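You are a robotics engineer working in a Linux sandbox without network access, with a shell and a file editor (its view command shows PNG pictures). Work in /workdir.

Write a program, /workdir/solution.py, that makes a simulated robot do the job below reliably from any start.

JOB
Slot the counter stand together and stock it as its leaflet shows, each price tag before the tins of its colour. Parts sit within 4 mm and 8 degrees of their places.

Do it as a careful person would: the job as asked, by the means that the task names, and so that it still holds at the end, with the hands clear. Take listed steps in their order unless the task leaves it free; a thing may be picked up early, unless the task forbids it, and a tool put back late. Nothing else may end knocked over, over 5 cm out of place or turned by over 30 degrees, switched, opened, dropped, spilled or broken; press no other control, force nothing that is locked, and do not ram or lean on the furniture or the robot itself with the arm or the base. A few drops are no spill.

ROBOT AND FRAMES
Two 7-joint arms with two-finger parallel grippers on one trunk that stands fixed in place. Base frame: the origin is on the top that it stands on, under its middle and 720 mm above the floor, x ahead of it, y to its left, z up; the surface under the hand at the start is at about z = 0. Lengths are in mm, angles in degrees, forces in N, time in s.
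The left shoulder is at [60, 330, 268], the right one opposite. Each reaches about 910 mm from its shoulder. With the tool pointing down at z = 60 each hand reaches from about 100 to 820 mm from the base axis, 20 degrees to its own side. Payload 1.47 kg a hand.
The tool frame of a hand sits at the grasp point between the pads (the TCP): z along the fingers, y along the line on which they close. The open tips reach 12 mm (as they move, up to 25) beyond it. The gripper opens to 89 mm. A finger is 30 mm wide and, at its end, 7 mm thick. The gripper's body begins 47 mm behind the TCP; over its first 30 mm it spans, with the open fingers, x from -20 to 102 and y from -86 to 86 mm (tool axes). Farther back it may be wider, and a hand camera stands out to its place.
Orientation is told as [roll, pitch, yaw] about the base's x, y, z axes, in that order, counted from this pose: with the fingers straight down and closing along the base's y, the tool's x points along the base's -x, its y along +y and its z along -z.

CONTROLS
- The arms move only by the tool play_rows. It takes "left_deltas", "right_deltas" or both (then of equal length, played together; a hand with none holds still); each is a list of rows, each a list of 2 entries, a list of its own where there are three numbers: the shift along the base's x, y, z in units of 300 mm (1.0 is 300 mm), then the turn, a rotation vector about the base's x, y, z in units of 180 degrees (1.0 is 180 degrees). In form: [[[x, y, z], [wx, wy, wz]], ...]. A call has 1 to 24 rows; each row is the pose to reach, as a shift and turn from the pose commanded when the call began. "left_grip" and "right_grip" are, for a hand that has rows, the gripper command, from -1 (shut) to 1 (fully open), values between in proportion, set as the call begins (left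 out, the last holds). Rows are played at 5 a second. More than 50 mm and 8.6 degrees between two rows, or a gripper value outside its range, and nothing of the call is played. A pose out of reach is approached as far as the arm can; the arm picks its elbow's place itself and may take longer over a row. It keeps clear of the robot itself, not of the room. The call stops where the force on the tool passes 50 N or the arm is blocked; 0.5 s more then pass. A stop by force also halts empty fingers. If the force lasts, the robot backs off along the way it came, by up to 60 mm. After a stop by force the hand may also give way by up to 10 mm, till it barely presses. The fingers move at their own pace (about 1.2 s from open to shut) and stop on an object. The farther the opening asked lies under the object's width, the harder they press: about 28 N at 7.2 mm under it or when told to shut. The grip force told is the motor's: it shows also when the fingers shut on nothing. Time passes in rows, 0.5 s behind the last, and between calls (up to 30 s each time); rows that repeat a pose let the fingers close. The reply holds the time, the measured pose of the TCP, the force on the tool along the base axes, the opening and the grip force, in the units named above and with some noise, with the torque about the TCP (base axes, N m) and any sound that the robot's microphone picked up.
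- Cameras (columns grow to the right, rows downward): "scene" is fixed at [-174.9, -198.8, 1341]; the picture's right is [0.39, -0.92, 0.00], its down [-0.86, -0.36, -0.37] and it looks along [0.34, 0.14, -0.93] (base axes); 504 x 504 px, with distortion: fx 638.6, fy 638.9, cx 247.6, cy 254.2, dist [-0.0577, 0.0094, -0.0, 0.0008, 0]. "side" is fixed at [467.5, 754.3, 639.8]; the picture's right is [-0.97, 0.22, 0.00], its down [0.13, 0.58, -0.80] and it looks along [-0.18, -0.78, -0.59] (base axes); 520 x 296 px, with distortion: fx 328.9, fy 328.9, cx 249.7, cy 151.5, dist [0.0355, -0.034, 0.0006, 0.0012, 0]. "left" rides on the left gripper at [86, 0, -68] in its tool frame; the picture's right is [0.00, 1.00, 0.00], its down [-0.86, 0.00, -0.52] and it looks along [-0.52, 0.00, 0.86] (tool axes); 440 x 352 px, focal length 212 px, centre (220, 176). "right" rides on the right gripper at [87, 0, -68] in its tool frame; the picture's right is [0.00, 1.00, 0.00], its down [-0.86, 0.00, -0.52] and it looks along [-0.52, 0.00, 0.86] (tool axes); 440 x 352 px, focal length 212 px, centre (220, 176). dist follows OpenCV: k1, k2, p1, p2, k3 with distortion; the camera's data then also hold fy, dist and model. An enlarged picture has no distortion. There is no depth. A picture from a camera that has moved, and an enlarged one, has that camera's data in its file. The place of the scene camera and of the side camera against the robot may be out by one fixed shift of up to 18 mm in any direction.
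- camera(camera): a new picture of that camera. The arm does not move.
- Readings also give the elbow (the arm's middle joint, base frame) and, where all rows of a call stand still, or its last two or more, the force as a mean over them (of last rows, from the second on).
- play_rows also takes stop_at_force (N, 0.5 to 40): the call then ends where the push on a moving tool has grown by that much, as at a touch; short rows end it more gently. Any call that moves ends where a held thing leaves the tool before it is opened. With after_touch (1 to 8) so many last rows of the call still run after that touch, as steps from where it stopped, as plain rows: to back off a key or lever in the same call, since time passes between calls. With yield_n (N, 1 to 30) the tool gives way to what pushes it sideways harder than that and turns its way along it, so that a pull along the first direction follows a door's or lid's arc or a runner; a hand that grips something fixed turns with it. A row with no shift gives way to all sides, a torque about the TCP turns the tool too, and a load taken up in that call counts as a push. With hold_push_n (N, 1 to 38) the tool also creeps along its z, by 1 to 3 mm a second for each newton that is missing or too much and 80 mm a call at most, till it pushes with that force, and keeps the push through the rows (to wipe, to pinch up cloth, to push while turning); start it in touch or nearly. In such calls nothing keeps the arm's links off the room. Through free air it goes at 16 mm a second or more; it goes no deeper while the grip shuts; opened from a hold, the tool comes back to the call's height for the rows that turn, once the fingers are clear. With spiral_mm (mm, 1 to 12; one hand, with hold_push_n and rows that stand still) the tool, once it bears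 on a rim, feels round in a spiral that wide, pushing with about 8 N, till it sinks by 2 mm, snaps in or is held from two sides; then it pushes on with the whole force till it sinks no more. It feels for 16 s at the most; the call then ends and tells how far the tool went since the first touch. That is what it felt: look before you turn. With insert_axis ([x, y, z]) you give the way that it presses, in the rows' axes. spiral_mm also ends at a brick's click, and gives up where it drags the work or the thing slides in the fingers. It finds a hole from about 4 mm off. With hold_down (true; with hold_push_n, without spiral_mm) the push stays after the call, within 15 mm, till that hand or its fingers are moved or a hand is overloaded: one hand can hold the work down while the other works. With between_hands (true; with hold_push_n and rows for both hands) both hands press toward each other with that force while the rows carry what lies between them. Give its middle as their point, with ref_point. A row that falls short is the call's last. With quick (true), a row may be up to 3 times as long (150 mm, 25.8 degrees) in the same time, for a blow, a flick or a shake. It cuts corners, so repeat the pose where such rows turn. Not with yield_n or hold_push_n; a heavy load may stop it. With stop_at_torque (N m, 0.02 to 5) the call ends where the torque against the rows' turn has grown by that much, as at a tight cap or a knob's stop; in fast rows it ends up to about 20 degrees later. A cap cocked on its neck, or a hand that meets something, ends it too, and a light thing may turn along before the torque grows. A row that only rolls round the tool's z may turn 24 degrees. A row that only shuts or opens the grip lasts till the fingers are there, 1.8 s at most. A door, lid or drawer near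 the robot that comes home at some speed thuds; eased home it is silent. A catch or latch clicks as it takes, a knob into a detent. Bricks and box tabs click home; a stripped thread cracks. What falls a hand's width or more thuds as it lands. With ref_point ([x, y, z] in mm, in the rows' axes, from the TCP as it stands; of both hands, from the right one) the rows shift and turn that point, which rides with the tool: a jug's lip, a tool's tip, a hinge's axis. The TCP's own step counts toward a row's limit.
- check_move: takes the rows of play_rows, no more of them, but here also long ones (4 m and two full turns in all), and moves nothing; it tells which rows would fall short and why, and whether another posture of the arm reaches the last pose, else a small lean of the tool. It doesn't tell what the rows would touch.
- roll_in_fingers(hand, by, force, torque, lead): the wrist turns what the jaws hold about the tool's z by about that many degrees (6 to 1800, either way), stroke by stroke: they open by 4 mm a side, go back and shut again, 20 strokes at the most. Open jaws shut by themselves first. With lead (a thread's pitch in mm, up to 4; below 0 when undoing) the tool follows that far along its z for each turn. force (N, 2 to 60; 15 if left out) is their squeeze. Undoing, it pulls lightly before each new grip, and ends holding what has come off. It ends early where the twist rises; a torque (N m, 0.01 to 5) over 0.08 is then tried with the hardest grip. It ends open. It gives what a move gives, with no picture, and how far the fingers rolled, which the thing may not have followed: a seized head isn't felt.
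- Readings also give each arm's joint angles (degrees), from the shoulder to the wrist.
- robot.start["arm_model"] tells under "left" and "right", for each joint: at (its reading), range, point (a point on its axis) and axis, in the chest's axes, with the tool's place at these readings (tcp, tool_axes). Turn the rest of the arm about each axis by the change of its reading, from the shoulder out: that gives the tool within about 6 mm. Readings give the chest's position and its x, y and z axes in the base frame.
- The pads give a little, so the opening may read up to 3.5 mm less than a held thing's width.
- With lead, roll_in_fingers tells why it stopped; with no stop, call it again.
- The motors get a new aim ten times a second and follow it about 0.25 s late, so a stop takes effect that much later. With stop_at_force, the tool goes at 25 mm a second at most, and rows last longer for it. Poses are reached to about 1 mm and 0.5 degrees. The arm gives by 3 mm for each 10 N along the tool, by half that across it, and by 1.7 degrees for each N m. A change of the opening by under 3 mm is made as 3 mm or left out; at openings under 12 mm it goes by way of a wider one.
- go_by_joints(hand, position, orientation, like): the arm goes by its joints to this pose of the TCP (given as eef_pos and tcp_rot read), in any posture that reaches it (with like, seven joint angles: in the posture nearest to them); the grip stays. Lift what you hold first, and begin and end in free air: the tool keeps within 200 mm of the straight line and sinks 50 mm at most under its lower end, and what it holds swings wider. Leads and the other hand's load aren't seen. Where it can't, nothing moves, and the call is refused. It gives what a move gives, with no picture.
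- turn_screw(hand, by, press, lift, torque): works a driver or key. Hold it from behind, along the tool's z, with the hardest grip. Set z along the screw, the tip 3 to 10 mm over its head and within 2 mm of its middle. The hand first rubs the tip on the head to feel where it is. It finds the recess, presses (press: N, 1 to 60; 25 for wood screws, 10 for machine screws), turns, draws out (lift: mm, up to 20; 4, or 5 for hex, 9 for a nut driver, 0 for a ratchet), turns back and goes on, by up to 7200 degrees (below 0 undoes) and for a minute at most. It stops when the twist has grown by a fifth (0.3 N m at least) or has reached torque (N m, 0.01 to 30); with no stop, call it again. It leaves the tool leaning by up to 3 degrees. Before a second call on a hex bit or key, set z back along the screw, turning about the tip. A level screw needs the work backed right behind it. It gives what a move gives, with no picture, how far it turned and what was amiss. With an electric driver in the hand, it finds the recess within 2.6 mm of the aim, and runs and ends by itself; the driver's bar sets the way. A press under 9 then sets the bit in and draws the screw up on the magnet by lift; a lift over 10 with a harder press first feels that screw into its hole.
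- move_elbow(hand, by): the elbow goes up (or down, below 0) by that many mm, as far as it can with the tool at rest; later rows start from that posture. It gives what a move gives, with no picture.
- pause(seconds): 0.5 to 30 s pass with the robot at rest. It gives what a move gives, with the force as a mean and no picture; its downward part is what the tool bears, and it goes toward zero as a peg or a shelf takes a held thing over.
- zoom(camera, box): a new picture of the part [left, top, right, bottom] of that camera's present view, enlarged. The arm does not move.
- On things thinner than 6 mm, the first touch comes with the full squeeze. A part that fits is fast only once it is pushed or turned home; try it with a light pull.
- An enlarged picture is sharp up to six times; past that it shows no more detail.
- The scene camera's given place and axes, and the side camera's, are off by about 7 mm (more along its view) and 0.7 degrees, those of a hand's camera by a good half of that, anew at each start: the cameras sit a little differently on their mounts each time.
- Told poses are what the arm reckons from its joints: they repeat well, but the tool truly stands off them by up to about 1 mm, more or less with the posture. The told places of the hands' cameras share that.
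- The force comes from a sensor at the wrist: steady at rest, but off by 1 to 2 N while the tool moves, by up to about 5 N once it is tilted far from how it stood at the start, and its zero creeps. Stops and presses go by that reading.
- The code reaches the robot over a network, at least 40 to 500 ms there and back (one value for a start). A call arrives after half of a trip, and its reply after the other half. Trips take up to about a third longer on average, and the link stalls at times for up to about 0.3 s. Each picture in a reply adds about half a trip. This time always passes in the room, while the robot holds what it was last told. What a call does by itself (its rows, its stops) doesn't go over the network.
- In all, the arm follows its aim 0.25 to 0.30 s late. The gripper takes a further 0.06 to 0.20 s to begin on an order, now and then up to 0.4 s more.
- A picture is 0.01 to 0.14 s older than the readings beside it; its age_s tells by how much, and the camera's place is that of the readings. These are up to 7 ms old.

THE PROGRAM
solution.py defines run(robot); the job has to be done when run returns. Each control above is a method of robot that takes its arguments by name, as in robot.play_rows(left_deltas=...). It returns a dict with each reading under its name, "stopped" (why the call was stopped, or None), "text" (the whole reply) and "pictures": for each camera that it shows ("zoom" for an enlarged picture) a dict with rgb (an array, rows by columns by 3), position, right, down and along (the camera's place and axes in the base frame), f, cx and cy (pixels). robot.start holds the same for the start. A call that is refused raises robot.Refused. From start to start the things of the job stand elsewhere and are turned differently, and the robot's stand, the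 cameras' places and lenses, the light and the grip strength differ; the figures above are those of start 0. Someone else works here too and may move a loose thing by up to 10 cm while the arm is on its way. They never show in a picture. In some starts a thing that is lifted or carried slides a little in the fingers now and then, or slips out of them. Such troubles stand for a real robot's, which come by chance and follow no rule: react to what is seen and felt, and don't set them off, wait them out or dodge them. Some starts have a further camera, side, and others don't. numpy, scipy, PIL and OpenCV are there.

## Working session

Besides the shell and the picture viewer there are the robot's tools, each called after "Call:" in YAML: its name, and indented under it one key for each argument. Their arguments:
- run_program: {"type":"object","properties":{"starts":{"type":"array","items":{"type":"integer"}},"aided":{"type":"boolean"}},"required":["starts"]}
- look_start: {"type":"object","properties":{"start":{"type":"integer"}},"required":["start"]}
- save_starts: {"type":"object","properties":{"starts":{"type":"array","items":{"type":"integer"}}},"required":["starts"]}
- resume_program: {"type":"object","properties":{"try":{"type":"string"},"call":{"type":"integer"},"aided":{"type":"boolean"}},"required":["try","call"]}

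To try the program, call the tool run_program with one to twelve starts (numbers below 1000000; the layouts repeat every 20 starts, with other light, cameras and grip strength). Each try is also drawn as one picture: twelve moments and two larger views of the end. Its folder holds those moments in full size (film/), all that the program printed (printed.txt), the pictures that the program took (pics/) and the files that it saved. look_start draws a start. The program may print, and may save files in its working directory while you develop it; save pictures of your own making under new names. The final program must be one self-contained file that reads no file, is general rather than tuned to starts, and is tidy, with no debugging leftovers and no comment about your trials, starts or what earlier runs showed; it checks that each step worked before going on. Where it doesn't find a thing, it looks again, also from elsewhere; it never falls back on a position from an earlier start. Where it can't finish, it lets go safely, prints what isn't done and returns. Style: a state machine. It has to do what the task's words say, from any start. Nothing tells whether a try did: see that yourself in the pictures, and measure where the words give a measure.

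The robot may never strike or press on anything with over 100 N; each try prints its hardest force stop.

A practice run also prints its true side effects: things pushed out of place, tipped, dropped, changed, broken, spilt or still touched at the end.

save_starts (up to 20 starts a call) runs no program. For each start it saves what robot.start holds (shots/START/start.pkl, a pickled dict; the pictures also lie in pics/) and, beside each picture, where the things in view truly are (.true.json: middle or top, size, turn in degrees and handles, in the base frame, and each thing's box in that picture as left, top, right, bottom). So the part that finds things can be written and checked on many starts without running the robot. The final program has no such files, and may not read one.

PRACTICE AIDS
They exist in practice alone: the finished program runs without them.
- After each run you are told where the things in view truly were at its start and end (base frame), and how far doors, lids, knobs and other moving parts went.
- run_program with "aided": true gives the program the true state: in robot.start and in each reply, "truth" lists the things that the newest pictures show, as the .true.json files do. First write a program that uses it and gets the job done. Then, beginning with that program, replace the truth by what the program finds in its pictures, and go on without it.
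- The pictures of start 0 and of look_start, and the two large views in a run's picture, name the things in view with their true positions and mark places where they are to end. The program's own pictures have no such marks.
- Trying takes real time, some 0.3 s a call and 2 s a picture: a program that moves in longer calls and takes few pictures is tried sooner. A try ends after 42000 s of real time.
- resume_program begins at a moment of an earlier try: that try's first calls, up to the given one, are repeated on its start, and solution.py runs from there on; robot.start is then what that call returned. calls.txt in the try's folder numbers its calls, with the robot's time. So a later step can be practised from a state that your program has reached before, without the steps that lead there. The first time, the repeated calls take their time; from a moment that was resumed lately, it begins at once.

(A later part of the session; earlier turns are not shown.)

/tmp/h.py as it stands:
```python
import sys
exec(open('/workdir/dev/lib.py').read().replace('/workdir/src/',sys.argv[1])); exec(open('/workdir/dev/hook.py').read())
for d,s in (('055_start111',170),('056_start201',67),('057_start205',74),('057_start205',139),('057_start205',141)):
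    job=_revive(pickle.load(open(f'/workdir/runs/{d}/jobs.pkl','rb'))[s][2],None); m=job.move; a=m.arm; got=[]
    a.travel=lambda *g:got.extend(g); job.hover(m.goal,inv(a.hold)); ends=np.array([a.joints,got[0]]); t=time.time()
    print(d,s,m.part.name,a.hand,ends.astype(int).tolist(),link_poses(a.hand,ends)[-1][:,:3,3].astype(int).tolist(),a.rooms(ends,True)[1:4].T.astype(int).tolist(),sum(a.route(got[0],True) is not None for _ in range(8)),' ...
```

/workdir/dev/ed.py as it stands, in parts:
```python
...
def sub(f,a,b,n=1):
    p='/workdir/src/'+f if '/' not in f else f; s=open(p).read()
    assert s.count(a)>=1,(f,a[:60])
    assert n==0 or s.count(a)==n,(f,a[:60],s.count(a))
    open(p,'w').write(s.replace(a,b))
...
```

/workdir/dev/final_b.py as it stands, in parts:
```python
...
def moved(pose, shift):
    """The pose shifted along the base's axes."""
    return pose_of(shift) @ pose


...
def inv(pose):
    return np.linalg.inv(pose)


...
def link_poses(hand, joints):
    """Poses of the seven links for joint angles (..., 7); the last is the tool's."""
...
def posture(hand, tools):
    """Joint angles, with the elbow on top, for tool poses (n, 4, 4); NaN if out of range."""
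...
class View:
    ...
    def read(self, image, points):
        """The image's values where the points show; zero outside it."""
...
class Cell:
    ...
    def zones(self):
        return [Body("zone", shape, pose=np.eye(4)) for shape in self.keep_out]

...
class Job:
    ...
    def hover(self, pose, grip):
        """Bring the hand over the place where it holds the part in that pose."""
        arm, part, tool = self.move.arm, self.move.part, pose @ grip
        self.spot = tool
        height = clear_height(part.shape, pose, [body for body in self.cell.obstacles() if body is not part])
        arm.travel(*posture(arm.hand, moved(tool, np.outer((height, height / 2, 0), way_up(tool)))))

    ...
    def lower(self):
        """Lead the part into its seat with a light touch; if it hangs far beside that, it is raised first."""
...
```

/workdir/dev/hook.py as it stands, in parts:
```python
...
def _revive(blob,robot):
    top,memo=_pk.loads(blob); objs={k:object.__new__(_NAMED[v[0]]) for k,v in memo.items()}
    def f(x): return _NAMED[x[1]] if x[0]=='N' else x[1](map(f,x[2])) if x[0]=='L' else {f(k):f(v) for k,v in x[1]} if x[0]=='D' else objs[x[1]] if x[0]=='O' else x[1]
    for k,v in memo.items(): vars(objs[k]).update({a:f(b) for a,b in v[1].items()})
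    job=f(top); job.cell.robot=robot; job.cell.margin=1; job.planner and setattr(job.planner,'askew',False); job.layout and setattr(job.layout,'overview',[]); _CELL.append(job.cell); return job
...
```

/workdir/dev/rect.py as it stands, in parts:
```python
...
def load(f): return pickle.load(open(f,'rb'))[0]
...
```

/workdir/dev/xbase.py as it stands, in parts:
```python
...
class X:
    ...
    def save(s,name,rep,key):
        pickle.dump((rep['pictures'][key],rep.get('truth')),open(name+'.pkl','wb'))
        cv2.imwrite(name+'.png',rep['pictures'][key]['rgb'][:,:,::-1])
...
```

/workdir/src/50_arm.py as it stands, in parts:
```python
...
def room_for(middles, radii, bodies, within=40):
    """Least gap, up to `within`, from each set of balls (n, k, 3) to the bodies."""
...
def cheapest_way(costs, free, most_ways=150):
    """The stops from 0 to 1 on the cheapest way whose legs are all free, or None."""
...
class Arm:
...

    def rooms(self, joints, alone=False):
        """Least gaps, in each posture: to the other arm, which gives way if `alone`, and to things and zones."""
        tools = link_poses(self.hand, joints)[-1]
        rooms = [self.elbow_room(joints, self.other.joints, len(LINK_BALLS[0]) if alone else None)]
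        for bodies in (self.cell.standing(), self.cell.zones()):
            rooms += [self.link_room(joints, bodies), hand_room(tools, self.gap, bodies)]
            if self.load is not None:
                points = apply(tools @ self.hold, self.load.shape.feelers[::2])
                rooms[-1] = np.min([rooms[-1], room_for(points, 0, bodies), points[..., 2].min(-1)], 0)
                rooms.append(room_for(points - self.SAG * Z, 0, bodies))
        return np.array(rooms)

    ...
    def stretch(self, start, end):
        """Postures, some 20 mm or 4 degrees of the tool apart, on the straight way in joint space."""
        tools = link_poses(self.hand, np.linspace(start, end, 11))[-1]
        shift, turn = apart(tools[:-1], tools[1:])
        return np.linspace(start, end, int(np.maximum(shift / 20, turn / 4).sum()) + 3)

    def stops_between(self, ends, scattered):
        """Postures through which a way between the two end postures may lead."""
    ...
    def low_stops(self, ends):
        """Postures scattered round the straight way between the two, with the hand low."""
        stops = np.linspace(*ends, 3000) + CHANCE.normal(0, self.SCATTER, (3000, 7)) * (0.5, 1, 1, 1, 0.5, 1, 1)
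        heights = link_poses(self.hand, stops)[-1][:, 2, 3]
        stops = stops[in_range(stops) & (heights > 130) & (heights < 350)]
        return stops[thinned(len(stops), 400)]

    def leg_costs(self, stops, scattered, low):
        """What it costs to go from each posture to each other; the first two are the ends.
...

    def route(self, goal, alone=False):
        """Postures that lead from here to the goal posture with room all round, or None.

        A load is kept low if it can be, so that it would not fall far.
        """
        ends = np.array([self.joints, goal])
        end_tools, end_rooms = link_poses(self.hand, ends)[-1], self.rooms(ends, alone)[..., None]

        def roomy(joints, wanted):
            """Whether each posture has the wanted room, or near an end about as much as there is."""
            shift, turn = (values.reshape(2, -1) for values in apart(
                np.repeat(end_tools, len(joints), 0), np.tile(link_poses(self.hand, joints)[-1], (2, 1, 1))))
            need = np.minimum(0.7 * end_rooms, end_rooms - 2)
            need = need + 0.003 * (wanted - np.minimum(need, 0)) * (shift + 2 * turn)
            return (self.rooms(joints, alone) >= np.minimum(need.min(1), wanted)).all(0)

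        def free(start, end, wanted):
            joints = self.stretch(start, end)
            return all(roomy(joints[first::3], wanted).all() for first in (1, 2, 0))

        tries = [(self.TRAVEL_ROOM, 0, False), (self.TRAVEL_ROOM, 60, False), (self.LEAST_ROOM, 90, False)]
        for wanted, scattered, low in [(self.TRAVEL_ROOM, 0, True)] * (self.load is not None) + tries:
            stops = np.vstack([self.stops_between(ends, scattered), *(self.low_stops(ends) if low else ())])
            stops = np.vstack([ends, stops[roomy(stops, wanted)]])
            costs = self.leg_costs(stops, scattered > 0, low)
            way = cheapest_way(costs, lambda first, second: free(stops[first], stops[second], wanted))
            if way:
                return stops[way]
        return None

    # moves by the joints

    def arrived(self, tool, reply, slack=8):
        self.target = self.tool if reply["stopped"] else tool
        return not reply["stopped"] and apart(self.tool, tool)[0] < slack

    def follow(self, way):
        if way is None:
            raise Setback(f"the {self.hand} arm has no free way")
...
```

```bash
cd /workdir && cat src/85_planner.py; cat dev/build.sh dev/mk.py dev/hook.py; ls runs | tail -30; grep -n "def strides" -A22 src/30_kinematics.py
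```

```text
# ----------------------------------------------------------------- planner

class Planner:
    """Chooses the next move: a part into its seat, or else whatever makes that possible."""

    SHIFT = 108  # how far a board can be shifted along its row of the rack and still stand

    def __init__(self, cell, layout):
        self.cell, self.layout = cell, layout
        self.askew = False  # whether a tag may be gripped askew

    def others(self, part, without=()):
        return [body for body in self.cell.obstacles() if body is not part and body not in without]

    def move_to(self, part, goals, without=(), any_grip=False):
        sets = grips_for(part.shape) + (askew_grips() if self.askew and part.shape is TAG else [])
        sets = sets if any_grip else sets[:1]
        return best_move(self.cell.arms.values(), part, goals, self.others(part, without), sets)

    def free_rows(self, board):
        """Poses in the empty rows of the rack, each with a cost."""
        rows = pose_of(grid([0], span(2 * RACK_PITCH, RACK_PITCH), [RACK_TOP + board.shape.high[2]]))
        poses = self.layout.rack.pose @ paired(rows, yaws([0, 180]))
        rooms = room_for(apply(poses, board.shape.feelers), 0, self.others(board, [self.layout.rack]), 90)
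        return [(pose, 0.3 * (90 - room)) for pose, room in zip(poses, rooms) if room > 20]

    def spare_goals(self, part, stances=yaws([0])):
        """Poses on the bare table with room all round, each with a cost; for a board, in the rack."""
        if part in self.layout.boards:
            return self.free_rows(part)
        places = grid(np.arange(130, 500, 15), np.arange(-540, 540, 15), [30])
        room = np.min([room_for(places[:, None] + np.outer((-25, 10, 60), Z), 0, self.others(part), 100)]
                      + [norm((places - shoulder(hand))[:, :2]) - 140 for hand in HANDS], 0)
        costs = np.where(room > 45, 0.05 * norm(places - part.place) + 0.5 * (100 - room)
                         + 0.3 * np.maximum(250 - norm(places - self.layout.foot.place), 0), np.inf)
        goals = []
        while len(goals) < 90 * len(stances) and costs.min() < np.inf:
            place = places[costs.argmin()]
            for stance, turn in itertools.product(stances, span(180, 18)[1:]):
                pose = pose_of(place, (heading(part.pose) + turn) * Z) @ stance
                goals.append((moved(pose, -apply(pose, part.shape.corners)[:, 2].min() * Z),
                              costs.min() + 0.05 * abs(turn)))
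            costs[norm(places - place) < 90] = np.inf
        return goals

    def lying_goals(self, part):
        """Spare poses on the table from which a leaning gripper can stand a tag or tin up; at a pinch, any."""
        stances = [*pose_of(turn=np.outer((90, -90), X)), moved(levelled(part.pose), -part.place)]
        goals = [goal for goal in self.spare_goals(part, stances) if sum(apart(goal[0], part.pose)) > 45]
        tools = np.reshape([frame(pose[:3, 3] + 8 * Z, end * pose[:3, 0], -Z - pose[:3, 1:3] @ (end, 1) * (1, 1, 0))
                            for end in (-1, 1) for pose, _ in goals], (-1, 4, 4)) @ pose_of(-28 * Z)
        later = [handicaps(arm, tools, 50, 55, self.others(part)) for arm in self.cell.arms.values()]
        return [(pose, cost + min(3 * more, 250) + 300 * (abs(pose[2, 1]) < 0.5))
                for (pose, cost), more in zip(goals, np.reshape(later, (4, -1)).min(0))]

    def pass_on(self, board, goals, seat, without):
        """A move that passes a fallen board to the other hand, which seats it or else puts it in the rack."""
        for goals, seat in ((goals, seat), (self.free_rows(board), None)):
            move = goals and best_hand_over(self.cell.arms.values(), board, goals, self.others(board, without))
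            if move:
                move.then.seat, move.cost = seat, move.cost + 200
                return move
        return None

    def advance(self, part, seat, without=()):
        """A move into the seat, or one that brings a part that lies about to where it can be taken better."""
        goals = [(self.layout.foot.pose @ pose, cost) for pose, cost in seat.poses(part.shape)]
        move = self.move_to(part, goals, without)
        if move:
            move.seat = seat
        elif not self.layout.stands_ready(part):
            move = self.move_to(part, self.spare_goals(part), without, any_grip=True) or (
                self.pass_on(part, goals, seat, without) if part in self.layout.boards
                else self.move_to(part, self.lying_goals(part), without, any_grip=True))
        return move

    def put_aside(self, move):
        """The move changed, so that it sets the part in hand down in a spare place; at a pinch, lying."""
        part, grip, axis = move.part, inv(move.arm.hold), move.part.pose[:3, 2]
        for stance in (np.eye(4), moved(aimed(part.pose, axis, axis * [1, 1, 0]), -part.place)):
            goals = self.spare_goals(part, [stance])
            costs = [cost + handicaps(move.arm, (goal @ grip)[None], move.width + move.play, 70, self.others(part))[0]
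                     for goal, cost in goals]
            if min(costs, default=np.inf) < np.inf:
                return replace(move, goal=goals[np.argmin(costs)][0], grip=grip, seat=None, shifts=False, then=None)
        return None

    def clear_way(self, part, seat):
        """A move that takes away a neighbour which leaves the gripper no room at the part."""
        loose = [other for other in self.layout.parts
                 if other is not part and other.base is None and other.pose is not None]
        near = sorted((other.distance(part.corners, 90).min(), index) for index, other in enumerate(loose))
        blockers = [loose[index] for distance, index in near if distance < 90]
        if not self.advance(part, seat, blockers):
            return None
        for other in blockers[::-1]:
            fewer = [blocker for blocker in blockers if blocker is not other]
            if fewer and self.advance(part, seat, fewer):
                blockers = fewer
        moves = (self.shift(blocker, part, seat) if blocker in self.layout.boards and self.layout.stands_ready(blocker)
                 else self.move_to(blocker, self.spare_goals(blocker), any_grip=True) for blocker in blockers)
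        return next(filter(None, moves), None)

    def shift(self, board, part, seat):
        """The move along its row of the rack by which a board best makes room for a part."""
        start, rack, options = board.pose, self.layout.rack.pose, []
        for end in (-self.SHIFT, self.SHIFT):
            goal = moved(start, (end - apply(inv(rack), board.place)[0]) * rack[:3, 0])
            others = [body for body in self.cell.known() if body not in (board, self.layout.rack)]
            if room_for(apply(goal, board.shape.feelers)[None], 0, others)[0] > 20:
                move = self.move_to(board, [(goal, 0)])
                board.pose = goal
                after = self.advance(part, seat)
                board.pose = start
                if move and after:
                    move.cost, move.shifts = move.cost + after.cost, True
                    options.append(move)
        return min(options, key=lambda move: move.cost, default=None)

    def drag(self, board):
        """A move that draws a fallen board straight to where a hand has room to take it by its edges."""
        bodies, arms, sets = self.others(board), self.cell.arms.values(), grips_for(board.shape)[2:]
        steps = apply(yaws(np.arange(0, 360, 15)), np.outer(np.arange(0, 200, 10), X)).reshape(-1, 3)
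        rooms = room_for(apply(moved(board.pose, steps + 2 * Z), 0.88 * board.shape.feelers), 0, bodies).reshape(24, -1)
        free = np.minimum.accumulate(rooms > min(rooms[0, 0] - 1, 0), axis=1).ravel()
        steps = steps[free & (norm(steps) > 15) & (board.place[0] + steps[:, 0] > self.layout.AREA[0, 0])]
        if not sets or not len(steps) or abs(board.pose[2, 1]) < 0.75:
            return None
        ends = moved(levelled(board.pose), steps + (board.shape.high[1] - board.place[2]) * Z)
        later = 0.2 * norm(steps) + np.min([handicaps(arm, ends @ grip, grips.gap + 4, 70, bodies)
                                            for arm in arms for grips in sets for grip in grips.poses], 0)
        spots = apply(board.pose, np.outer(span(0.6, 0.2), board.shape.high * X) - 25 * Z * (board.shape is SIDE))
        tools = paired(pose_of(spots + (tip_reach(0) + 16) * Z), yaws(np.arange(0, 360, 20))) @ DOWN
        for step, arm in itertools.product(steps[np.argsort(later)[:min((later < np.inf).sum(), 20)]], arms):
            costs = norm(tools[:, :2, 3] - board.place[:2]) + sum(
                handicaps(arm, moved(tools, share * step), 0, 70, bodies) for share in (0, 0.5, 1))
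            if costs.min() < np.inf:
                grip = inv(board.pose) @ tools[costs.argmin()]
                return Move(costs.min(), board, moved(board.pose, step), arm, grip, 0, 0, drags=True)
        return None

    def next_move(self, seat):
        """The best move towards filling the seat; at a pinch, the fingers may brush a neighbour or grip askew."""
        parts = self.layout.loose(seat.name)
        for margin, askew in [(1, False), (-0.8, False)] + [(1, True)] * (parts[0].shape is TAG):
            self.cell.margin, self.askew = margin, askew
            moves = filter(None, (self.advance(part, seat) for part in parts))
            move = (min(moves, key=lambda move: move.cost, default=None)
                    or next(filter(None, (self.clear_way(part, seat) or self.drag(part) for part in parts)), None))
            if move:
                return move
        raise Setback(f"there is no way to take the {seat.name}")


#!/bin/bash
cd /workdir; cat src/*.py "$@" > solution.py; python3 -c "import ast;ast.parse(open('solution.py').read())"; wc -l solution.py
# mk.py [runs/dir:state[:python]]... [python statements...]: builds solution.py with the hook, optionally resuming saved jobs
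import sys,pickle,subprocess
R={}; rest=[]
for a in sys.argv[1:]:
    if not a.startswith('runs/'): rest.append(a); continue
    d,s,*code=a.split(':',2); j=pickle.load(open(d+'/jobs.pkl','rb'))[int(s)]
    t=float(open(d+'/calls.txt').read().split('\n')[j[1]-1].split()[1]); R[t]=(j,code[0] if code else 'pass'); print('resume',d[5:],j[0],'call',j[1],'t',t)
open('/tmp/hook_x.py','w').write(open('/workdir/dev/hook.py').read()+f'_RESUME={R!r}\nJob.MOST_SETBACKS={4 if R else 12}\n'+'\n'.join(rest)+'\n')
subprocess.run(['/workdir/dev/build.sh','/tmp/hook_x.py'])

# ---- development hook
import pickle as _pk, time as _tm, traceback as _tb
_LOG=[]
def note(*a):
    _LOG.append(' '.join(np.array2string(np.asarray(x),precision=1,suppress_small=True,max_line_width=300) if isinstance(x,np.ndarray) else (f'{x:.2f}' if isinstance(x,float) else str(x)) for x in a))
    if _ECHO: print(_LOG[-1])
_ECHO=False
def support(views, body, bodies):
    """What shares of the body's edges and of its skin the views bear out, and what share they see."""
    edges = np.concatenate([view.match(body, bodies, 0.8)[2] for view in views])
    skin = apply(body.pose, body.shape.skin)
    colour = np.concatenate([view.read(view.likeness(body.colour), skin[view.sees(skin, bodies, body)])
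                             for view in views])
    return edges.sum() / max(len(edges), 1), colour.sum() / max(len(colour), 1), len(edges) / len(body.shape.dots)


def _six(p): return np.r_[p[:3,3],Rotation.from_matrix(p[:3,:3]).as_euler('xyz',degrees=True)]
def _pack(r):
    r=dict(r); r['pictures']={k:{**p,'rgb':cv2.imencode('.png',np.asarray(p['rgb']))[1]} for k,p in (r.get('pictures') or {}).items()}; return r
class _Rec:
    def __init__(s,robot): s._r=robot; s.start=robot.start; s.Refused=robot.Refused; s.calls=[('start',{},_pack(robot.start))]
    def __getattr__(s,name):
        def f(**kw):
            try: r=getattr(s._r,name)(**kw)
            except s.Refused as e: s.calls.append((name,kw,str(e))); note('#',len(s.calls)-1,name,'REFUSED',e); raise
            s.calls.append((name,kw,_pack(r)))
            h=kw.get('hand') or ('left' if 'left_deltas' in kw else 'right' if 'right_deltas' in kw else None)
            if name=='zoom': note('#',len(s.calls)-1,'zoom',kw['camera'],int(r['pictures']['zoom']['f']))
            if h and name!='check_move':
                j=np.array(r[h+'_joint angles'])
                note('#',len(s.calls)-1,name[:4],h[0],'t',r['time_s'],np.array(r[h+'_eef_pos']),np.array(r[h+'_tcp_rot']),'F',np.array(r[h+'_ft_force']),'gap',r[h+'_finger_gap'],j.round().astype(int),('OFF %d'%np.abs(j-kw['like']).max() if 'like' in kw and np.abs(j-kw['like']).max()>4 else ''),(r['stopped'] or '')[:60],*[l for l in r['text'].split('\n') if 'sound' in l or 'heard' in l])
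            return r
        return f
_search=search
def search(views,body,*a,**k):
    t=_tm.process_time(); m=_search(views,body,*a,**k); note('search',body.name,len(views),'merit',float(m),_six(body.pose),np.array(support(views,body,[*{*a[0],body}]))*100,'cpu',_tm.process_time()-t); return m
_rpv=read_plan_view
def read_plan_view(v,l,*a):
    r=_rpv(v,l,*a); note('plan view',r[0],float(r[1]),_six(l.pose)); return r
_CELL=[]; _STATES=[]
_ci=Cell.__init__
def _init(s,robot): _ci(s,robot); _CELL.append(s)
Cell.__init__=_init
def snap(label):
    c=_CELL[-1]; _STATES.append((label,len(getattr(c.robot,'calls',[])),{n:(k.pose,k.cast) for n,k in c.cameras.items()},[(b.name,None if b.own_pose is None else b.pose,b.base is not None) for b in c.bodies]))
def _wrap_state(name):
    f=getattr(Job,name)
    def g(s):
        snap(name); _keep(s,name); m=s.move; note('==',len(_STATES)-1,name,'t',s.cell.readings['time_s'],m.part.name if m and name not in('choose','inspect') else '')
        try: r=f(s)
        except Setback as e: note('!! SETBACK',e); raise
        except ValueError as e: note('!! SETBACK VALUEERROR',_tb.format_exc()); raise
        m=s.move
        if name=='choose' and r is State.REACH: note('MOVE',m.part.name,m.arm.hand,'cost',int(m.cost),_six(m.part.pose),'->',m.seat.name if m.seat else _six(m.goal),'grip',_six(m.grip@DOWN))
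        if name=='aim': note('hold err',_six(m.grip@m.arm.hold))
        if name in('press','set_down'): note('depth',float((m.part.pose-m.goal)[2,3]))
        return r
    setattr(Job,name,g)
for _s in State:
    if _s.value: _wrap_state(_s.value)
_gauge=Layout.gauge
def _gauge2(s,v,part,*a): r=_gauge(s,v,part,*a); note('  gauge',part.name,float(r),len(v)); return r
Layout.gauge=_gauge2
_sits=Job.sits
def _sits2(s,part,seat): r=_sits(s,part,seat); (r or __import__('sys')._getframe(2).f_code.co_name!='<genexpr>') and note('sits',part.name,r,_six(inv(s.layout.foot.pose@seat.pose)@part.pose)); return r
Job.sits=_sits2
_climb=climb
def climb(views,body,bodies,*a):
    import sys
    p=body.pose; m=_climb(views,body,bodies,*a); who=sys._getframe(1).f_code.co_name
    if who not in('search','gauge'): note(' ',who+'0'*(who=='gauge'),body.name,float(m),_six(inv(p)@body.pose),(np.array(support(views,body,bodies))*100).astype(int))
    return m
import io as _io
_NAMED={k:v for k,v in list(globals().items()) if isinstance(v,Shape) or (isinstance(v,type) and v.__module__==Job.__module__)}
_NAMED.update({'CROSS'+k:v for k,v in CROSS.items()}); _NAMED.update({'State.'+k.name:k for k in State})
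_IDS={id(v):k for k,v in _NAMED.items()}
def _plain(x,memo):
    if id(x) in _IDS: return ('N',_IDS[id(x)])
    if isinstance(x,(list,tuple,set)): return ('L',type(x),[_plain(y,memo) for y in x])
    if isinstance(x,dict): return ('D',[(_plain(k,memo),_plain(v,memo)) for k,v in x.items() if not(isinstance(k,str) and k=='pictures')])
    if id(type(x)) in _IDS:
        if id(x) not in memo:
            memo[id(x)]=None
            memo[id(x)]=(_IDS[id(type(x))],{k:_plain(v,memo) for k,v in vars(x).items() if k not in('robot','overview','rgb','maps','edge_maps','crests','chroma','brightness','slopes','screens')})
        return ('O',id(x))
    return ('V',x)
def _keep(job,name):
    memo={}; top=_plain(job,memo); _JOBS.append((name,_BASE+len(job.cell.robot.calls)-1,_pk.dumps((top,memo))))
def _revive(blob,robot):
    top,memo=_pk.loads(blob); objs={k:object.__new__(_NAMED[v[0]]) for k,v in memo.items()}
    def f(x): return _NAMED[x[1]] if x[0]=='N' else x[1](map(f,x[2])) if x[0]=='L' else {f(k):f(v) for k,v in x[1]} if x[0]=='D' else objs[x[1]] if x[0]=='O' else x[1]
    for k,v in memo.items(): vars(objs[k]).update({a:f(b) for a,b in v[1].items()})
    job=f(top); job.cell.robot=robot; job.cell.margin=1; job.planner and setattr(job.planner,'askew',False); job.layout and setattr(job.layout,'overview',[]); _CELL.append(job.cell); return job
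_JOBS=[]; _BASE=0; _RESUME=None; _DROPS={}; _STOP=None; _MORE=1
class _Halt(BaseException): pass
_carry=Job.carry
def _carry2(s):
    """_DROPS: name -> list of shares of the way at which the fingers open"""
    m=s.move; arm=m.arm
    if _DROPS and m.seat:
        share=_DROPS.pop(0)
        if isinstance(share,tuple):
            tools=pose_of(share[:3])@yaws(share[3]+span(180,10)[np.argsort(np.abs(span(180,10)))])@pose_of(turn=share[4:7])@DOWN; J=posture(arm.hand,tools); J=J[~np.isnan(J[:,0])]
            arm.travel(J[arm.rooms(J,True).min(0)>15][0]); note('DROP',m.part.name,_six(m.part.pose)); arm.set_gap(m.width+20); arm.set_gap(0); raise Setback('dropped')
        if share is not None:
            follow=Arm.follow
            def part_way(a,way):
                if a is not arm: return follow(a,way)
                t=share*(len(way)-1); k=min(int(t),len(way)-2); follow(a,np.vstack([way[:k+1],way[k]+(t-k)*(way[k+1]-way[k])]))
                note('DROP',m.part.name,_six(m.part.pose)); a.set_gap(m.width+12); a.set_gap(0); raise Setback('dropped')
            Arm.follow=part_way
            try: s.hover(m.goal,inv(arm.hold))
            finally: Arm.follow=follow
    return _carry(s)
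Job.carry=_carry2
_choose=Job.choose
def _choose2(s):
    if _STOP is not None and sum(x.part is not None for x in s.seats)>=_STOP: snap('choose'); _keep(s,'choose'); raise _Halt
    return _choose(s)
Job.choose=_choose2
def run(robot):
    rec=_Rec(robot)
    try:
        if _RESUME:
            j,code=_RESUME[min(_RESUME,key=lambda t:abs(t-robot.start['time_s']))]; exec(code+f';_BASE={j[1]}',globals()); job=_revive(j[2],rec)
            if _MORE: globals()['_STOP']=sum(x.part is not None for x in job.seats)+_MORE
            job.setbacks=0; job.run(State(j[0]))
        else: Job(rec).run()
    except _Halt: pass
    except Exception: note(_tb.format_exc()); print(_tb.format_exc()[-700:])
    finally:
        import resource; note('rss',resource.getrusage(0).ru_maxrss//1000,'cpu',int(_tm.process_time()))
        snap('end'); _pk.dump(_STATES,open('states.pkl','wb')); _pk.dump(_JOBS,open('jobs.pkl','wb'))
        open('log.txt','w').write('\n'.join(_LOG)+'\n'); b=_pk.dumps(rec.calls)
        for k in range(0,len(b),35000000): open('calls.pkl'+('.%d'%(k//35000000))*(len(b)>35000000),'wb').write(b[k:k+35000000])
def _swing(name,lean,z):
    """once, before that state: fold the held tin on the table"""
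    f=getattr(Job,name)
    def g(s):
        setattr(Job,name,f); arm=s.move.arm; t0=arm.target; up=pose_of([*t0[:2,3],130],heading(t0@DOWN)*Z)@DOWN
        arm.glide(up@pose_of(turn=lean*Y),8); low=moved(up,(z-130)*Z)
        arm.glide(moved(low,20*Z)@pose_of(turn=lean*Y),4); arm.glide(low,3); arm.glide(t0,10); note('SWUNG')
        return f(s)
    setattr(Job,name,g)
056_start203
057_start204
057_start205
057_start207
058_start302
058_start310
058_start313
059_start314
059_start315
059_start317
060_start308
060_start312
060_start318
061_start312
062_start312
063_start312
064_start312
065_start312
066_start412
066_start416
066_start419
067_start400
067_start401
067_start406
068_start403
068_start409
068_start411
069_start404
069_start405
069_start407
60:def strides(start, end, careful):
61-    """Postures on the straight way, near enough to each other for the robot to find just these."""
62-    for longest in ([55, 50, 60, 60, 90, 90, 170], [14, 12, 12, 14, 14, 14, 50]):
63-        postures = np.linspace(start, end, int(np.abs((end - start) / longest).max()) + 2)[1:]
64-        if not (careful or ((wrist_reach(postures) < 150) & (np.abs(postures[:, 4]) > 2)).any()):
65-            break
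66-    return postures
67-
68-
69-def posture(hand, tools):
70-    """Joint angles, with the elbow on top, for tool poses (n, 4, 4); NaN if out of range."""
71-    along = tools[:, :3, 2]
72-    hub = tools[:, :3, 3] - WRIST[2] * along - shoulder(hand)
73-    upper, fore = norm(UPPER_ARM), norm(FOREARM)
74-    upper_crook, fore_crook = (np.arctan2(link[0], link[2]) for link in (UPPER_ARM, FOREARM))
75-    forward = unit(hub * [1, 1, 0])
76-    out = np.zeros_like(hub)
77-    for _ in range(25):
78-        out = unit(out + unit(forward - along * np.sum(forward * along, -1, keepdims=True)))
79-        wrist = hub + WRIST[0] * out
80-        reach = norm(wrist)
81-        swing = np.arctan2(wrist[:, 1], wrist[:, 0])
82-        rise = np.arccos(np.clip((upper**2 + reach**2 - fore**2) / (2 * upper * reach), -1, 1))
```

```bash
cd /workdir && cat > /tmp/e1.py <<'EOF'
exec(open('/workdir/dev/ed.py').read())
sub('50_arm.py','''    def rooms(self, joints, alone=False):
        """Least gaps, in each posture: to the other arm, which gives way if `alone`, and to things and zones."""
''','''    def rooms(self, joints, alone=False, sag=0):
        """Least gaps, in each posture: to the other arm, which gives way if `alone`, and to things and zones.

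        With `sag`, also those of a load that hangs so much lower.
        """
''')
sub('50_arm.py','''                rooms.append(room_for(points - self.SAG * Z, 0, bodies))
''','''                if sag:
                    rooms.append(room_for(points - sag * Z, 0, bodies))
''')
sub('50_arm.py','''    def route(self, goal, alone=False):
        """Postures that lead from here to the goal posture with room all round, or None.

        A load is kept low if it can be, so that it would not fall far.
        """
        ends = np.array([self.joints, goal])
        end_tools, end_rooms = link_poses(self.hand, ends)[-1], self.rooms(ends, alone)[..., None]

        def roomy(joints, wanted):
''','''    def find_way(self, ends, alone, wanted, scattered=0, low=False):
        """Postures that lead from one end to the other with the wanted room all round, or None."""
        end_tools, end_rooms = link_poses(self.hand, ends)[-1], self.rooms(ends, alone, low * self.SAG)[..., None]

        def roomy(joints):
''')
s=open('/workdir/src/50_arm.py').read()
a=s.index("            return (self.rooms(joints, alone) >= np.minimum"); b=s.index("    # moves by the joints")
s=s[:a]+'''            return (self.rooms(joints, alone, low * self.SAG) >= np.minimum(need.min(1), wanted)).all(0)

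        def free(first, second):
            joints = self.stretch(stops[first], stops[second])
            return all(roomy(joints[start::3]).all() for start in (1, 2, 0))

        stops = np.vstack([self.stops_between(ends, scattered), *(self.low_stops(ends) if low else ())])
        stops = np.vstack([ends, stops[roomy(stops)]])
        way = cheapest_way(self.leg_costs(stops, scattered > 0, low), free)
        return stops[way] if way else None

    def route(self, goal, alone=False):
        """A way from here to the goal posture, or None; a load is kept low if it can be, so that it can't fall far."""
        tries = [(self.TRAVEL_ROOM, 0), (self.TRAVEL_ROOM, 60), (self.LEAST_ROOM, 90), (self.LEAST_ROOM, 90)]
        if self.load is not None:
            tries.insert(0, (self.TRAVEL_ROOM, 0, True))
        ways = (self.find_way(np.array([self.joints, goal]), alone, *how) for how in tries)
        return next((way for way in ways if way is not None), None)

'''+s[b:]
open('/workdir/src/50_arm.py','w').write(s)
EOF
cat dev/ed.py; python3 /tmp/e1.py; sed -i 's/(self.LEAST_ROOM, 90), (self.LEAST_ROOM, 90)\]/(self.LEAST_ROOM, 90)]/' src/50_arm.py; nproc; (timeout 550 python3 /tmp/h.py /workdir/src/ > /tmp/h1.txt 2>&1 &  E=5 timeout 550 python3 /tmp/r.py v > /tmp/r1.txt 2>&1; wait); cat /tmp/h1.txt; tail -40 /tmp/r1.txt | cut -c1-260
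```

```text
import sys
def sub(f,a,b,n=1):
    p='/workdir/src/'+f if '/' not in f else f; s=open(p).read()
    assert s.count(a)>=1,(f,a[:60])
    assert n==0 or s.count(a)==n,(f,a[:60],s.count(a))
    open(p,'w').write(s.replace(a,b))
def between(f,a,b,new):
    p='/workdir/src/'+f if '/' not in f else f; s=open(p).read(); assert s.count(a)==1,(f,a,s.count(a)); i=s.index(a); j=s.index(b,i+len(a)) if b else len(s)
    open(p,'w').write(s[:i]+new+s[j:])
2
055_start111 170 vanilla tin left [[70, 39, 0, 76, -9, 61, -105], [38, -7, 0, 126, 6, 67, 37]] [[305, -278, 142], [354, 65, 211]] [[30, 10, 40], [40, 20, 40]] 8 of 8 6 s
056_start201 67 pandan tag right [[30, -6, 5, 149, -6, 43, 140], [-33, -22, 0, 165, -12, 34, 76]] [[345, -143, 88], [296, -503, 90]] [[24, 14, 40], [40, 31, 40]] 5 of 8 7 s
057_start205 74 strawberry tag right [[-56, -18, -3, 159, 16, 65, 22], [56, -6, 0, 145, -42, 47, -62]] [[206, -468, 93], [342, -65, 127]] [[40, 25, 40], [40, 30, 40]] 8 of 8 8 s
057_start205 139 strawberry tin right [[-26, -30, 1, 161, 7, 41, 149], [40, -13, 0, 131, -3, 70, -18]] [[350, -457, 147], [341, -102, 216]] [[27, 7, 40], [40, 21, 40]] 5 of 8 8 s
057_start205 141 strawberry tin right [[-26, -30, 1, 161, 7, 41, 149], [40, -13, 0, 131, -3, 70, -18]] [[350, -457, 147], [341, -102, 216]] [[27, 7, 40], [40, 21, 40]] 3 of 8 8 s
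055_start109 58 strawberry tag right [[219, -374, 98], [219, -374, 148], [181, -220, 503], [310, -51, 133]]
055_start111 70 strawberry tag right [[165, -374, 108], [144, -470, 503], [181, -220, 503], [391, -40, 142]]
055_start126 40 middle board right [[270, 290, 112], [266, -3, 429], [266, -3, 219], [266, -3, 169]]
056_start201 58 strawberry tag right [[220, -374, 98], [220, -374, 148], [181, -220, 503], [303, 88, 132]]
056_start201 76 pandan tag right [[295, -511, 84], [295, -511, 134], [266, -496, 408], [181, -220, 503], [260, 92, 130]]
056_start203 134 strawberry tin right [[362, -406, 145], [348, -399, 252], [213, -388, 503], [242, -78, 213]]
057_start204 48 middle board right [[271, 288, 111], [271, 288, 291], [350, -68, 454], [244, 15, 168]]
057_start204 57 front board right [[226, 275, 110], [456, -41, 630], [275, -46, 144]]
057_start205 74 strawberry tag right [[206, -468, 93], [206, -468, 273], [181, -220, 503], [342, -65, 127]]
057_start205 87 pandan tag left [[212, -314, 107], [121, -4, 427], [291, -35, 141]]
057_start205 96 strawberry tin left [[276, -381, 140], [142, 20, 572], [490, -242, 138]]
057_start205 121 pandan tin left [[354, -305, 140], [356, -305, 142], [350, 68, 454], [254, -129, 318]]
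057_start205 139 none
057_start205 141 none
057_start205 150 pandan tin right [[274, -454, 139], [274, -454, 189], [181, -220, 503], [287, -71, 208]]
057_start205 159 vanilla tin right [[353, -381, 141], [274, -454, 189], [181, -220, 503], [234, -41, 210]]
057_start207 63 strawberry tag right [[199, -395, 99], [199, -395, 209], [181, -220, 503], [284, 46, 134]]
057_start207 95 vanilla tag right [[139, -543, 86], [139, -543, 136], [181, -220, 503], [283, -86, 133]]
057_start207 106 none
057_start207 142 pandan tin right [[267, -537, 135], [246, -519, 408], [181, -220, 503], [316, -32, 208]]
061_start312 42 header board left [[343, 379, 576], [342, 379, 577], [367, 229, 338], [342, 160, 256], [363, 112, 256], [334, 32, 336], [334, 32, 286]]
061_start312 45 header board left [[343, 379, 577], [342, 379, 577], [431, 320, 319], [408, 213, 262], [314, 83, 277], [334, 32, 336], [334, 32, 286]]
061_start312 54 middle board right [[273, 287, 111], [171, -209, 503], [333, -33, 169]]
061_start312 63 front board right [[229, 289, 111], [273, 287, 111], [350, -68, 454], [332, -99, 144]]
061_start312 125 pandan tin right [[342, -379, 577], [342, -379, 577], [221, -355, 503], [257, -186, 348], [334, -1, 368], [334, -1, 318]]
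061_start312 137 vanilla tin right [[342, -378, 576], [342, -379, 577], [260, -155, 408], [397, -2, 368], [397, -2, 318]]
legs strides zmax zmean length cpu*10
board 56 [  5   9 229 194 527  15] [  7  11 337 256 629  24] [  8  12 442 294 719  34] [  10   14  631  377 1241   44]
tag 40 [  4  11 189 151 476  14] [  5  13 409 271 833  42] [   6   17  504  325 1029   59] [   7   19  504  368 1209  104]
tin 71 [  5  10 365 247 532  15] [  6  12 373 281 724  27] [  7  14 454 336 882  43] [  11   20  578  444 1332  237]
```

```bash
cd /workdir && sed "s/for d,s in .*/for d,s in (('057_start207',106),('057_start205',139),('056_start201',67)):/" /tmp/h.py > /tmp/h2.py; (timeout 550 python3 /tmp/h2.py /workdir/src/ > /tmp/h1.txt 2>&1 &  timeout 550 python3 /tmp/h2.py /workdir/dev/src_bak_b/ > /tmp/h0.txt 2>&1; wait); cat /tmp/h1.txt /tmp/h0.txt; grep -n "^== 10[5-9]\|^== 11[0-3]\|SETBACK" runs/057_start207/log.txt; grep -h Setback runs/06[6-9]*/printed.txt | sort | uniq -c
```

```text
057_start207 106 strawberry tin right [[-20, -38, 0, 168, 22, 42, 108], [54, -8, 0, 114, -16, 64, -119]] [[343, -389, 144], [383, 27, 322]] [[40, 14, 40], [40, 21, 40]] 4 of 8 9 s
057_start205 139 strawberry tin right [[-26, -30, 1, 161, 7, 41, 149], [40, -13, 0, 131, -3, 70, -18]] [[350, -457, 147], [341, -102, 216]] [[27, 7, 40], [40, 21, 40]] 3 of 8 9 s
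056_start201 67 pandan tag right [[30, -6, 5, 149, -6, 43, 140], [-33, -22, 0, 165, -12, 34, 76]] [[345, -143, 88], [296, -503, 90]] [[24, 14, 40], [40, 31, 40]] 3 of 8 6 s
057_start207 106 strawberry tin right [[-20, -38, 0, 168, 22, 42, 108], [54, -8, 0, 114, -16, 64, -119]] [[343, -389, 144], [383, 27, 322]] [[40, 14, 40], [40, 21, 40]] 7 of 8 7 s
057_start205 139 strawberry tin right [[-26, -30, 1, 161, 7, 41, 149], [40, -13, 0, 131, -3, 70, -18]] [[350, -457, 147], [341, -102, 216]] [[27, 7, 40], [40, 21, 40]] 2 of 8 5 s
056_start201 67 pandan tag right [[30, -6, 5, 149, -6, 43, 140], [-33, -22, 0, 165, -12, 34, 76]] [[345, -143, 88], [296, -503, 90]] [[24, 14, 40], [40, 31, 40]] 3 of 8 5 s
698:== 105 grasp t 996.90 strawberry tin
704:== 106 carry t 1005.80 strawberry tin
716:== 107 aim t 1027.70 strawberry tin
733:== 108 lower t 1058.10 strawberry tin
736:== 109 press t 1063.40 strawberry tin
739:== 110 release t 1065.30 strawberry tin
742:== 111 check t 1068.40 strawberry tin
757:== 112 choose t 1090.00 
759:== 113 reach t 1090.00 pandan tin
      2 Setback: a pose is out of the left arm's reach.
      2 Setback: go_by_joints was refused: it found no way there; nothing moved.
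      1 Setback: no place to look from.
      1 Setback: the fingers missed the vanilla tag.
     11 Setback: the pandan tin is not to be seen.
      1 Setback: the pandan tin slipped out of the fingers.
      1 Setback: the right arm did not keep to its way.
      2 Setback: the right arm has no free way.
      1 Setback: the vanilla tag slipped out of the fingers.
```

```bash
cd /workdir && cat > /tmp/h3.py <<'EOF'
import sys
exec(open('/workdir/dev/lib.py').read()); exec(open('/workdir/dev/hook.py').read())
for d,s in (('057_start207',106),('057_start205',139),('056_start201',67)):
    job=_revive(pickle.load(open(f'/workdir/runs/{d}/jobs.pkl','rb'))[s][2],None); m=job.move; a=m.arm; got=[]
    a.travel=lambda *g:got.extend(g); job.hover(m.goal,inv(a.hold)); ends=np.array([a.joints,got[0]])
    if len(sys.argv)>2:
      for J in ends:
        R=posture(a.hand, moved(link_poses(a.hand, J)[-1], np.outer((0,20,50, 110, 180, 260), Z)))
        for r in R[~np.isnan(R[:,0])]: print(r.round().astype(int), a.rooms(r[None],True).T.astype(int))
      continue
    for how in eval(sys.argv[1]):
        t=time.time(); print(d,s,how,sum(a.find_way(ends,True,*how) is not None for _ in range(8)),'of 8',round((time.time()-t)/8,1),'s',flush=True)
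EOF
python3 /tmp/h3.py 0 v; (timeout 550 python3 /tmp/h3.py "[(12,90),(12,300)]" > /tmp/h1.txt 2>&1 &  timeout 550 python3 /tmp/h3.py "[(12,0),(25,300),(12,90,True)]" > /tmp/h0.txt 2>&1; wait); cat /tmp/h1.txt /tmp/h0.txt
```

```text
[-20 -39   0 168  22  42 109] [[460  40  14  40  40]]
[-21 -42   0 166  20  47 110] [[461  40  14  40  40]]
[-22 -45   0 163  19  53 112] [[460  40  14  40  40]]
[-23 -48   0 154  17  64 115] [[459  40  14  40  40]]
[-24 -47   0 143  16  75 117] [[459  40  14  40  40]]
[-25 -44   0 128  15  86 120] [[460  40  14  40  40]]
[  54   -8    0  114  -16   64 -119] [[289  40  21  40  40]]
[  54   -8    0  111  -16   67 -120] [[295  40  40  40  40]]
[  55   -8    0  106  -15   72 -121] [[306  40  40  40  40]]
[  55   -6    0   94  -15   82 -124] [[332  40  40  40  40]]
[  56   -1    0   76  -15   94 -126] [[371  40  40  40  40]]
[  57   17    0   36  -17  116 -132] [[412  40  40  40  40]]
[-26 -30   0 161   6  41 150] [[450  27   7  40  40]]
[-26 -33   0 159   6  45 150] [[450  27   7  40  40]]
[-26 -36   0 156   5  52 151] [[450  27   7  40  40]]
[-26 -39   0 148   5  63 152] [[451  27   7  40  40]]
[-27 -39   0 136   4  74 152] [[451  27   7  40  40]]
[-27 -36   0 121   4  86 153] [[451  40   7  40  40]]
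[ 41 -13   0 131  -3  70 -18] [[382  40  21  40  40]]
[ 41 -14   0 129  -3  74 -18] [[382  40  22  40  40]]
[ 41 -15   0 125  -3  79 -18] [[384  40  40  40  40]]
[ 41 -15   0 115  -3  89 -19] [[393  40  40  40  40]]
[ 41 -13   0 102  -3 100 -19] [[413  40  40  40  40]]
[ 41  -7   0  82  -3 114 -20] [[440  40  40  40  40]]
[ 36  -7   0 149  -8  43 142] [[385  24  14  40  40]]
[ 36 -10   0 148  -7  47 141] [[386  36  14  40  40]]
[ 36 -13   0 146  -7  53 140] [[387  40  19  40  40]]
[ 36 -19   0 140  -6  64 139] [[394  40  40  40  40]]
[ 37 -22   0 131  -5  77 138] [[406  40  40  40  40]]
[ 37 -22   0 118  -5  90 137] [[429  40  40  40  40]]
[-33 -23   0 165 -12  35  76] [[430  40  31  40  40]]
[-33 -26   0 164 -11  40  75] [[430  40  31  40  40]]
[-32 -31   0 162  -9  47  74] [[429  40  31  40  40]]
[-31 -37   0 155  -8  60  72] [[429  40  31  40  40]]
[-31 -40   0 145  -7  72  71] [[428  40  31  40  40]]
[-31 -39   0 131  -7  85  69] [[428  40  31  40  40]]
057_start207 106 (12, 90) 3 of 8 2.6 s
057_start207 106 (12, 300) 3 of 8 2.6 s
057_start205 139 (12, 90) 3 of 8 2.5 s
057_start205 139 (12, 300) 1 of 8 2.8 s
056_start201 67 (12, 90) 7 of 8 1.5 s
056_start201 67 (12, 300) 2 of 8 1.9 s
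057_start207 106 (12, 0) 8 of 8 1.9 s
057_start207 106 (25, 300) 0 of 8 3.1 s
057_start207 106 (12, 90, True) 7 of 8 1.8 s
057_start205 139 (12, 0) 8 of 8 1.2 s
057_start205 139 (25, 300) 0 of 8 2.8 s
057_start205 139 (12, 90, True) 0 of 8 2.7 s
056_start201 67 (12, 0) 8 of 8 1.7 s
056_start201 67 (25, 300) 1 of 8 1.8 s
056_start201 67 (12, 90, True) 4 of 8 1.5 s
```

```bash
cd /workdir && cat > /tmp/e2.py <<'EOF'
exec(open('/workdir/dev/ed.py').read())
sub('50_arm.py','''        tries = [(self.TRAVEL_ROOM, 0), (self.TRAVEL_ROOM, 60), (self.LEAST_ROOM, 90)]
''','''        tries = [(self.TRAVEL_ROOM, 0), (self.TRAVEL_ROOM, 60), (self.LEAST_ROOM, 0), (self.LEAST_ROOM, 90)]
''')
EOF
python3 /tmp/e2.py; sed -n 1,40p src/80_layout.py; E=5 timeout 550 python3 /tmp/r.py | tail; cat runs/069_start404/printed.txt | head -8; grep -n "Setback" runs/06[6-9]*/printed.txt | grep -v "not to be seen"
```

```text
# ------------------------------------------------------------------ layout

SLANTS = apply(yaws(np.arange(0, 360, 45)), [(0.7, 0, 1)])[:, 0]  # directions to look down from


def tilted(circle_part, step, tilts):
    """Turns with each of the tilts about a part's length, at headings over so many degrees."""
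    return paired(yaws(np.arange(0, circle_part, step)), pose_of(turn=np.outer(tilts, X)))


def aimed(pose, axis, direction):
    """The pose turned the least way, so that what pointed along the axis points in that direction."""
    return pose_of(pose[:3, 3], unit(np.cross(axis, direction)) * angle(axis, direction)) @ moved(pose, -pose[:3, 3])


def levelled(pose):
    """The pose turned the least way, so that one of its axes stands upright."""
    axis = pose[:3, np.abs(pose[2, :3]).argmax()]
    return aimed(pose, axis * np.sign(axis[2]), Z)


def around(place, reach, height):
    """Points that fill a box on the table round a place."""
    return grid(span(reach, reach), span(reach, reach), (2, height)) + place * [1, 1, 0]


def edge_points(body, most=60):
    return apply(body.pose, body.shape.dots[thinned(len(body.shape.dots), most)])


def resting_play(part):
    """How far a part at rest may well be off from where it was seen, in its own six directions."""
    level = np.sqrt(1 - np.minimum(part.pose[2, :3] ** 2, 1))
    turns = {TIN: (0.5, 0.5, 0), TAG: (3, 1, 3)}.get(part.shape, (1, 0.4, 0.6))
    return np.r_[0.8 + 2.2 * level, turns]


def slid(tool, hold, reach, swing=0):
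    """Poses to which a part may have slid and turned between the pads, besides swinging by that angle."""
    steps = reach * grid(span(1, 0.125), [0], span(1, 0.15), [0], span(1, 0.125), [0])
legs strides zmax zmean length cpu*10
board 56 [  5  10 229 192 512  13] [  7  11 337 263 610  23] [  8  12 454 311 726  28] [   9   14  737  448 1536   45]
tag 40 [  4  10 191 155 567  12] [  5  14 409 284 928  40] [   6   17  504  327 1033   58] [   7   19  535  368 1209   91]
tin 74 [  5  10 347 249 565  14] [  6  12 381 287 765  28] [  7  14 461 345 885  64] [   8   16  578  409 1041  184]
Setback: the right arm did not keep to its way.
Setback: the pandan tin slipped out of the fingers.
Setback: the pandan tin is not to be seen.
Setback: the pandan tin is not to be seen.
Setback: the pandan tin is not to be seen.
Setback: the pandan tin is not to be seen.
Setback: the pandan tin is not to be seen.
Setback: the pandan tin is not to be seen.
runs/067_start400/printed.txt:1:Setback: go_by_joints was refused: it found no way there; nothing moved.
runs/067_start401/printed.txt:1:Setback: go_by_joints was refused: it found no way there; nothing moved.
runs/068_start403/printed.txt:1:Setback: the fingers missed the vanilla tag.
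runs/068_start403/printed.txt:2:Setback: no place to look from.
runs/068_start411/printed.txt:1:Setback: a pose is out of the left arm's reach.
runs/068_start411/printed.txt:2:Setback: a pose is out of the left arm's reach.
runs/069_start404/printed.txt:1:Setback: the right arm did not keep to its way.
runs/069_start404/printed.txt:2:Setback: the pandan tin slipped out of the fingers.
runs/069_start407/printed.txt:1:Setback: the vanilla tag slipped out of the fingers.
runs/069_start407/printed.txt:2:Setback: the right arm has no free way.
runs/069_start407/printed.txt:3:Setback: the right arm has no free way.
```

```bash
cd /workdir && sed -n 40,100p src/80_layout.py; grep -n "missing" src/*.py
```

```text
    steps = reach * grid(span(1, 0.125), [0], span(1, 0.15), [0], span(1, 0.125), [0])
    return tool @ pose_of(steps[:, :3] + 12 * Z, steps[:, 3:] + swing * Y) @ pose_of(-12 * Z) @ hold


def held_play(hold):
    """The same for a part in the fingers, which can slide and turn between the pads."""
    across = np.minimum(np.abs(hold[1, :3]), 1)
    return np.r_[2 + 3 * np.sqrt(1 - across**2), 0.5 + 2.5 * across]


class Layout:
    """The things of the job, and the ways to find them."""

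    AREA = np.array([[110, -560], [560, 560]])
    # The merits of a thing that is gone, that is where it should be, that a search may take, and beyond doubt.
    ABSENT, SURE, FOUND, PLAIN = 0.13, 0.3, 0.37, 0.55
    FOOT_PLAY = np.array([6, 6, 6, 0.6, 0.6, 3])
    CAMERA_PLAY, STATION_PLAY = np.repeat([9, 0.8], 3), np.repeat([0.6, 0.08], 3)

    def __init__(self, cell):
        self.cell = cell
        self.foot, self.leaflet = Body("stand foot", FOOT, "grey"), Body("leaflet", LEAFLET, "paper")
        self.rack, self.tray = Body("board rack", RACK, "wood"), Body("tray", TRAY, "grey")
        self.crates, self.carton = Body("crates", CRATES, "blue"), Body("carton", CARTON)
        self.boards = [Body("header board", CROSS["header"], "brown"),
                       Body("side board", SIDE, "red"), Body("side board", SIDE, "red"),
                       Body("middle board", CROSS["middle"], "orange"), Body("front board", CROSS["front"], "cream")]
        self.tins = [Body(f"{flavour} tin", TIN, flavour) for flavour in FLAVOURS * 2]
        self.tags = [Body(f"{flavour} tag", TAG, flavour) for flavour in FLAVOURS]
        self.parts = self.boards + self.tins + self.tags
        cell.bodies += [self.foot, self.leaflet, self.rack, self.tray, self.crates, self.carton, *self.parts]
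        self.overview, self.flavours, self.last_seen, self.missing = [], None, {}, set()

    def places(self, step, heights=(0,), near=None, reach=0):
        """Places all over the work area, or round one place."""
        low, high = self.AREA if near is None else near[:2] + [[-reach], [reach]]
        return grid(np.arange(low[0], high[0], step), np.arange(low[1], high[1], step), heights)

    def find(self, views, body, places, turns, play, tries=4, sure=SURE):
        """Search for a body; it is left out of the model if it isn't found."""
        body.base = None
        found = search(views, body, self.cell.known(), places, turns, play, tries) > sure
        if not found:
            body.pose = None
        return found

    def wider_looks(self):
        """The wide views of the work area, again and again, each time with one more from elsewhere."""
        yield self.overview
        for y, side in ((0, 0.5), (-280, 0.3), (280, -0.3), (0, -0.5), (-280, -0.2), (280, 0.2)):
            station = self.cell.look(around(np.array([330, y, 0]), 170, 60), [(-0.3, side, 1)])
            self.overview += self.cell.shoot(station)
            yield self.overview

    def from_two_sides(self, points, towards, grain=0.5):
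        """Views of the points from about one of the directions, and from the far side of that."""
        first = self.cell.look(points, towards)
        views = self.cell.shoot(first, points, grain)
        back = 0.6 * unit((points.mean(0) - first.pose[:3, 3]) * [1, 1, 0]) + Z
        return views + self.cell.shoot(self.cell.look(points, apply(yaws([-60, 0, 60]), [back])[:, 0]), points, grain)

src/80_layout.py:71:        self.overview, self.flavours, self.last_seen, self.missing = [], None, {}, set()
src/80_layout.py:249:        if part in self.last_seen or part in self.missing:
src/80_layout.py:330:        missing = [part for part in loose if part in self.boards and apart(start, self.rack.pose)[0] > 6
src/80_layout.py:333:        for part in missing:
src/80_layout.py:335:        return not missing
src/80_layout.py:355:            if lost is part or lost.own_pose is None and lost not in self.missing:
src/80_layout.py:368:        self.missing.add(part)
src/80_layout.py:374:                    self.missing.remove(part)
src/80_layout.py:437:            if part.own_pose is None and (part.name == name or part not in self.missing):
src/90_job.py:335:        """Measure a part that may have slid in the fingers; if it sits badly or keeps missing, it is put aside."""
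```

```bash
cd /workdir && ls runs/069_start404 runs/069_start404/film | head -40; python3 -c "
from PIL import Image
a=Image.open('start0/pics/000_scene.png'); b=Image.open('start0/pics/000_side.png'); print(a.size,b.size)
import glob
f=sorted(glob.glob('shots/4/pics/*scene.png')); print(f)
c=Image.open(f[0]).resize((900,900)); c.save('/tmp/v.png')"; grep -n "LOW_ZONE\|TALL_ZONE\|^HEAD\|^POLE\|^CRATES\|^CARTON" src/20_models.py src/30_kinematics.py
```

```text
runs/069_start404:
calls.txt
film
film.png
pics
printed.txt
solution.py

runs/069_start404/film:
00_0s.png
01_98s.png
02_343s.png
03_813s.png
04_1240s.png
05_1900s.png
06_3172s.png
07_3938s.png
08_4903s.png
09_6023s.png
10_7447s.png
11_8802s.png
(504, 504) (520, 296)
['shots/4/pics/000_scene.png']
src/20_models.py:128:CRATES = Shape([Solid([(x, y, z) for x, front in ((-8, -10), (600, -45)) for y in (front, 400) for z in (0, 500)])],
src/20_models.py:131:CARTON = Shape([box((425, 800), (-380, 0), (0, 460))])  # it stands beside the crates, in their frame
src/20_models.py:132:POLE = Shape([box((-95, 72), (-26, 26), (0, 145)), Drum(48, 0, 60),
src/20_models.py:134:HEAD = Shape([box((-200, 90), (-90, 90), (700, 1000))])
src/20_models.py:136:LOW_ZONE = Shape([box((90, 900), (-900, 900), (0, 170))])
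src/20_models.py:137:TALL_ZONE = Shape([box((390, 900), (-900, 900), (0, 280)), box((380, 900), (-900, -120), (0, 490)),
```

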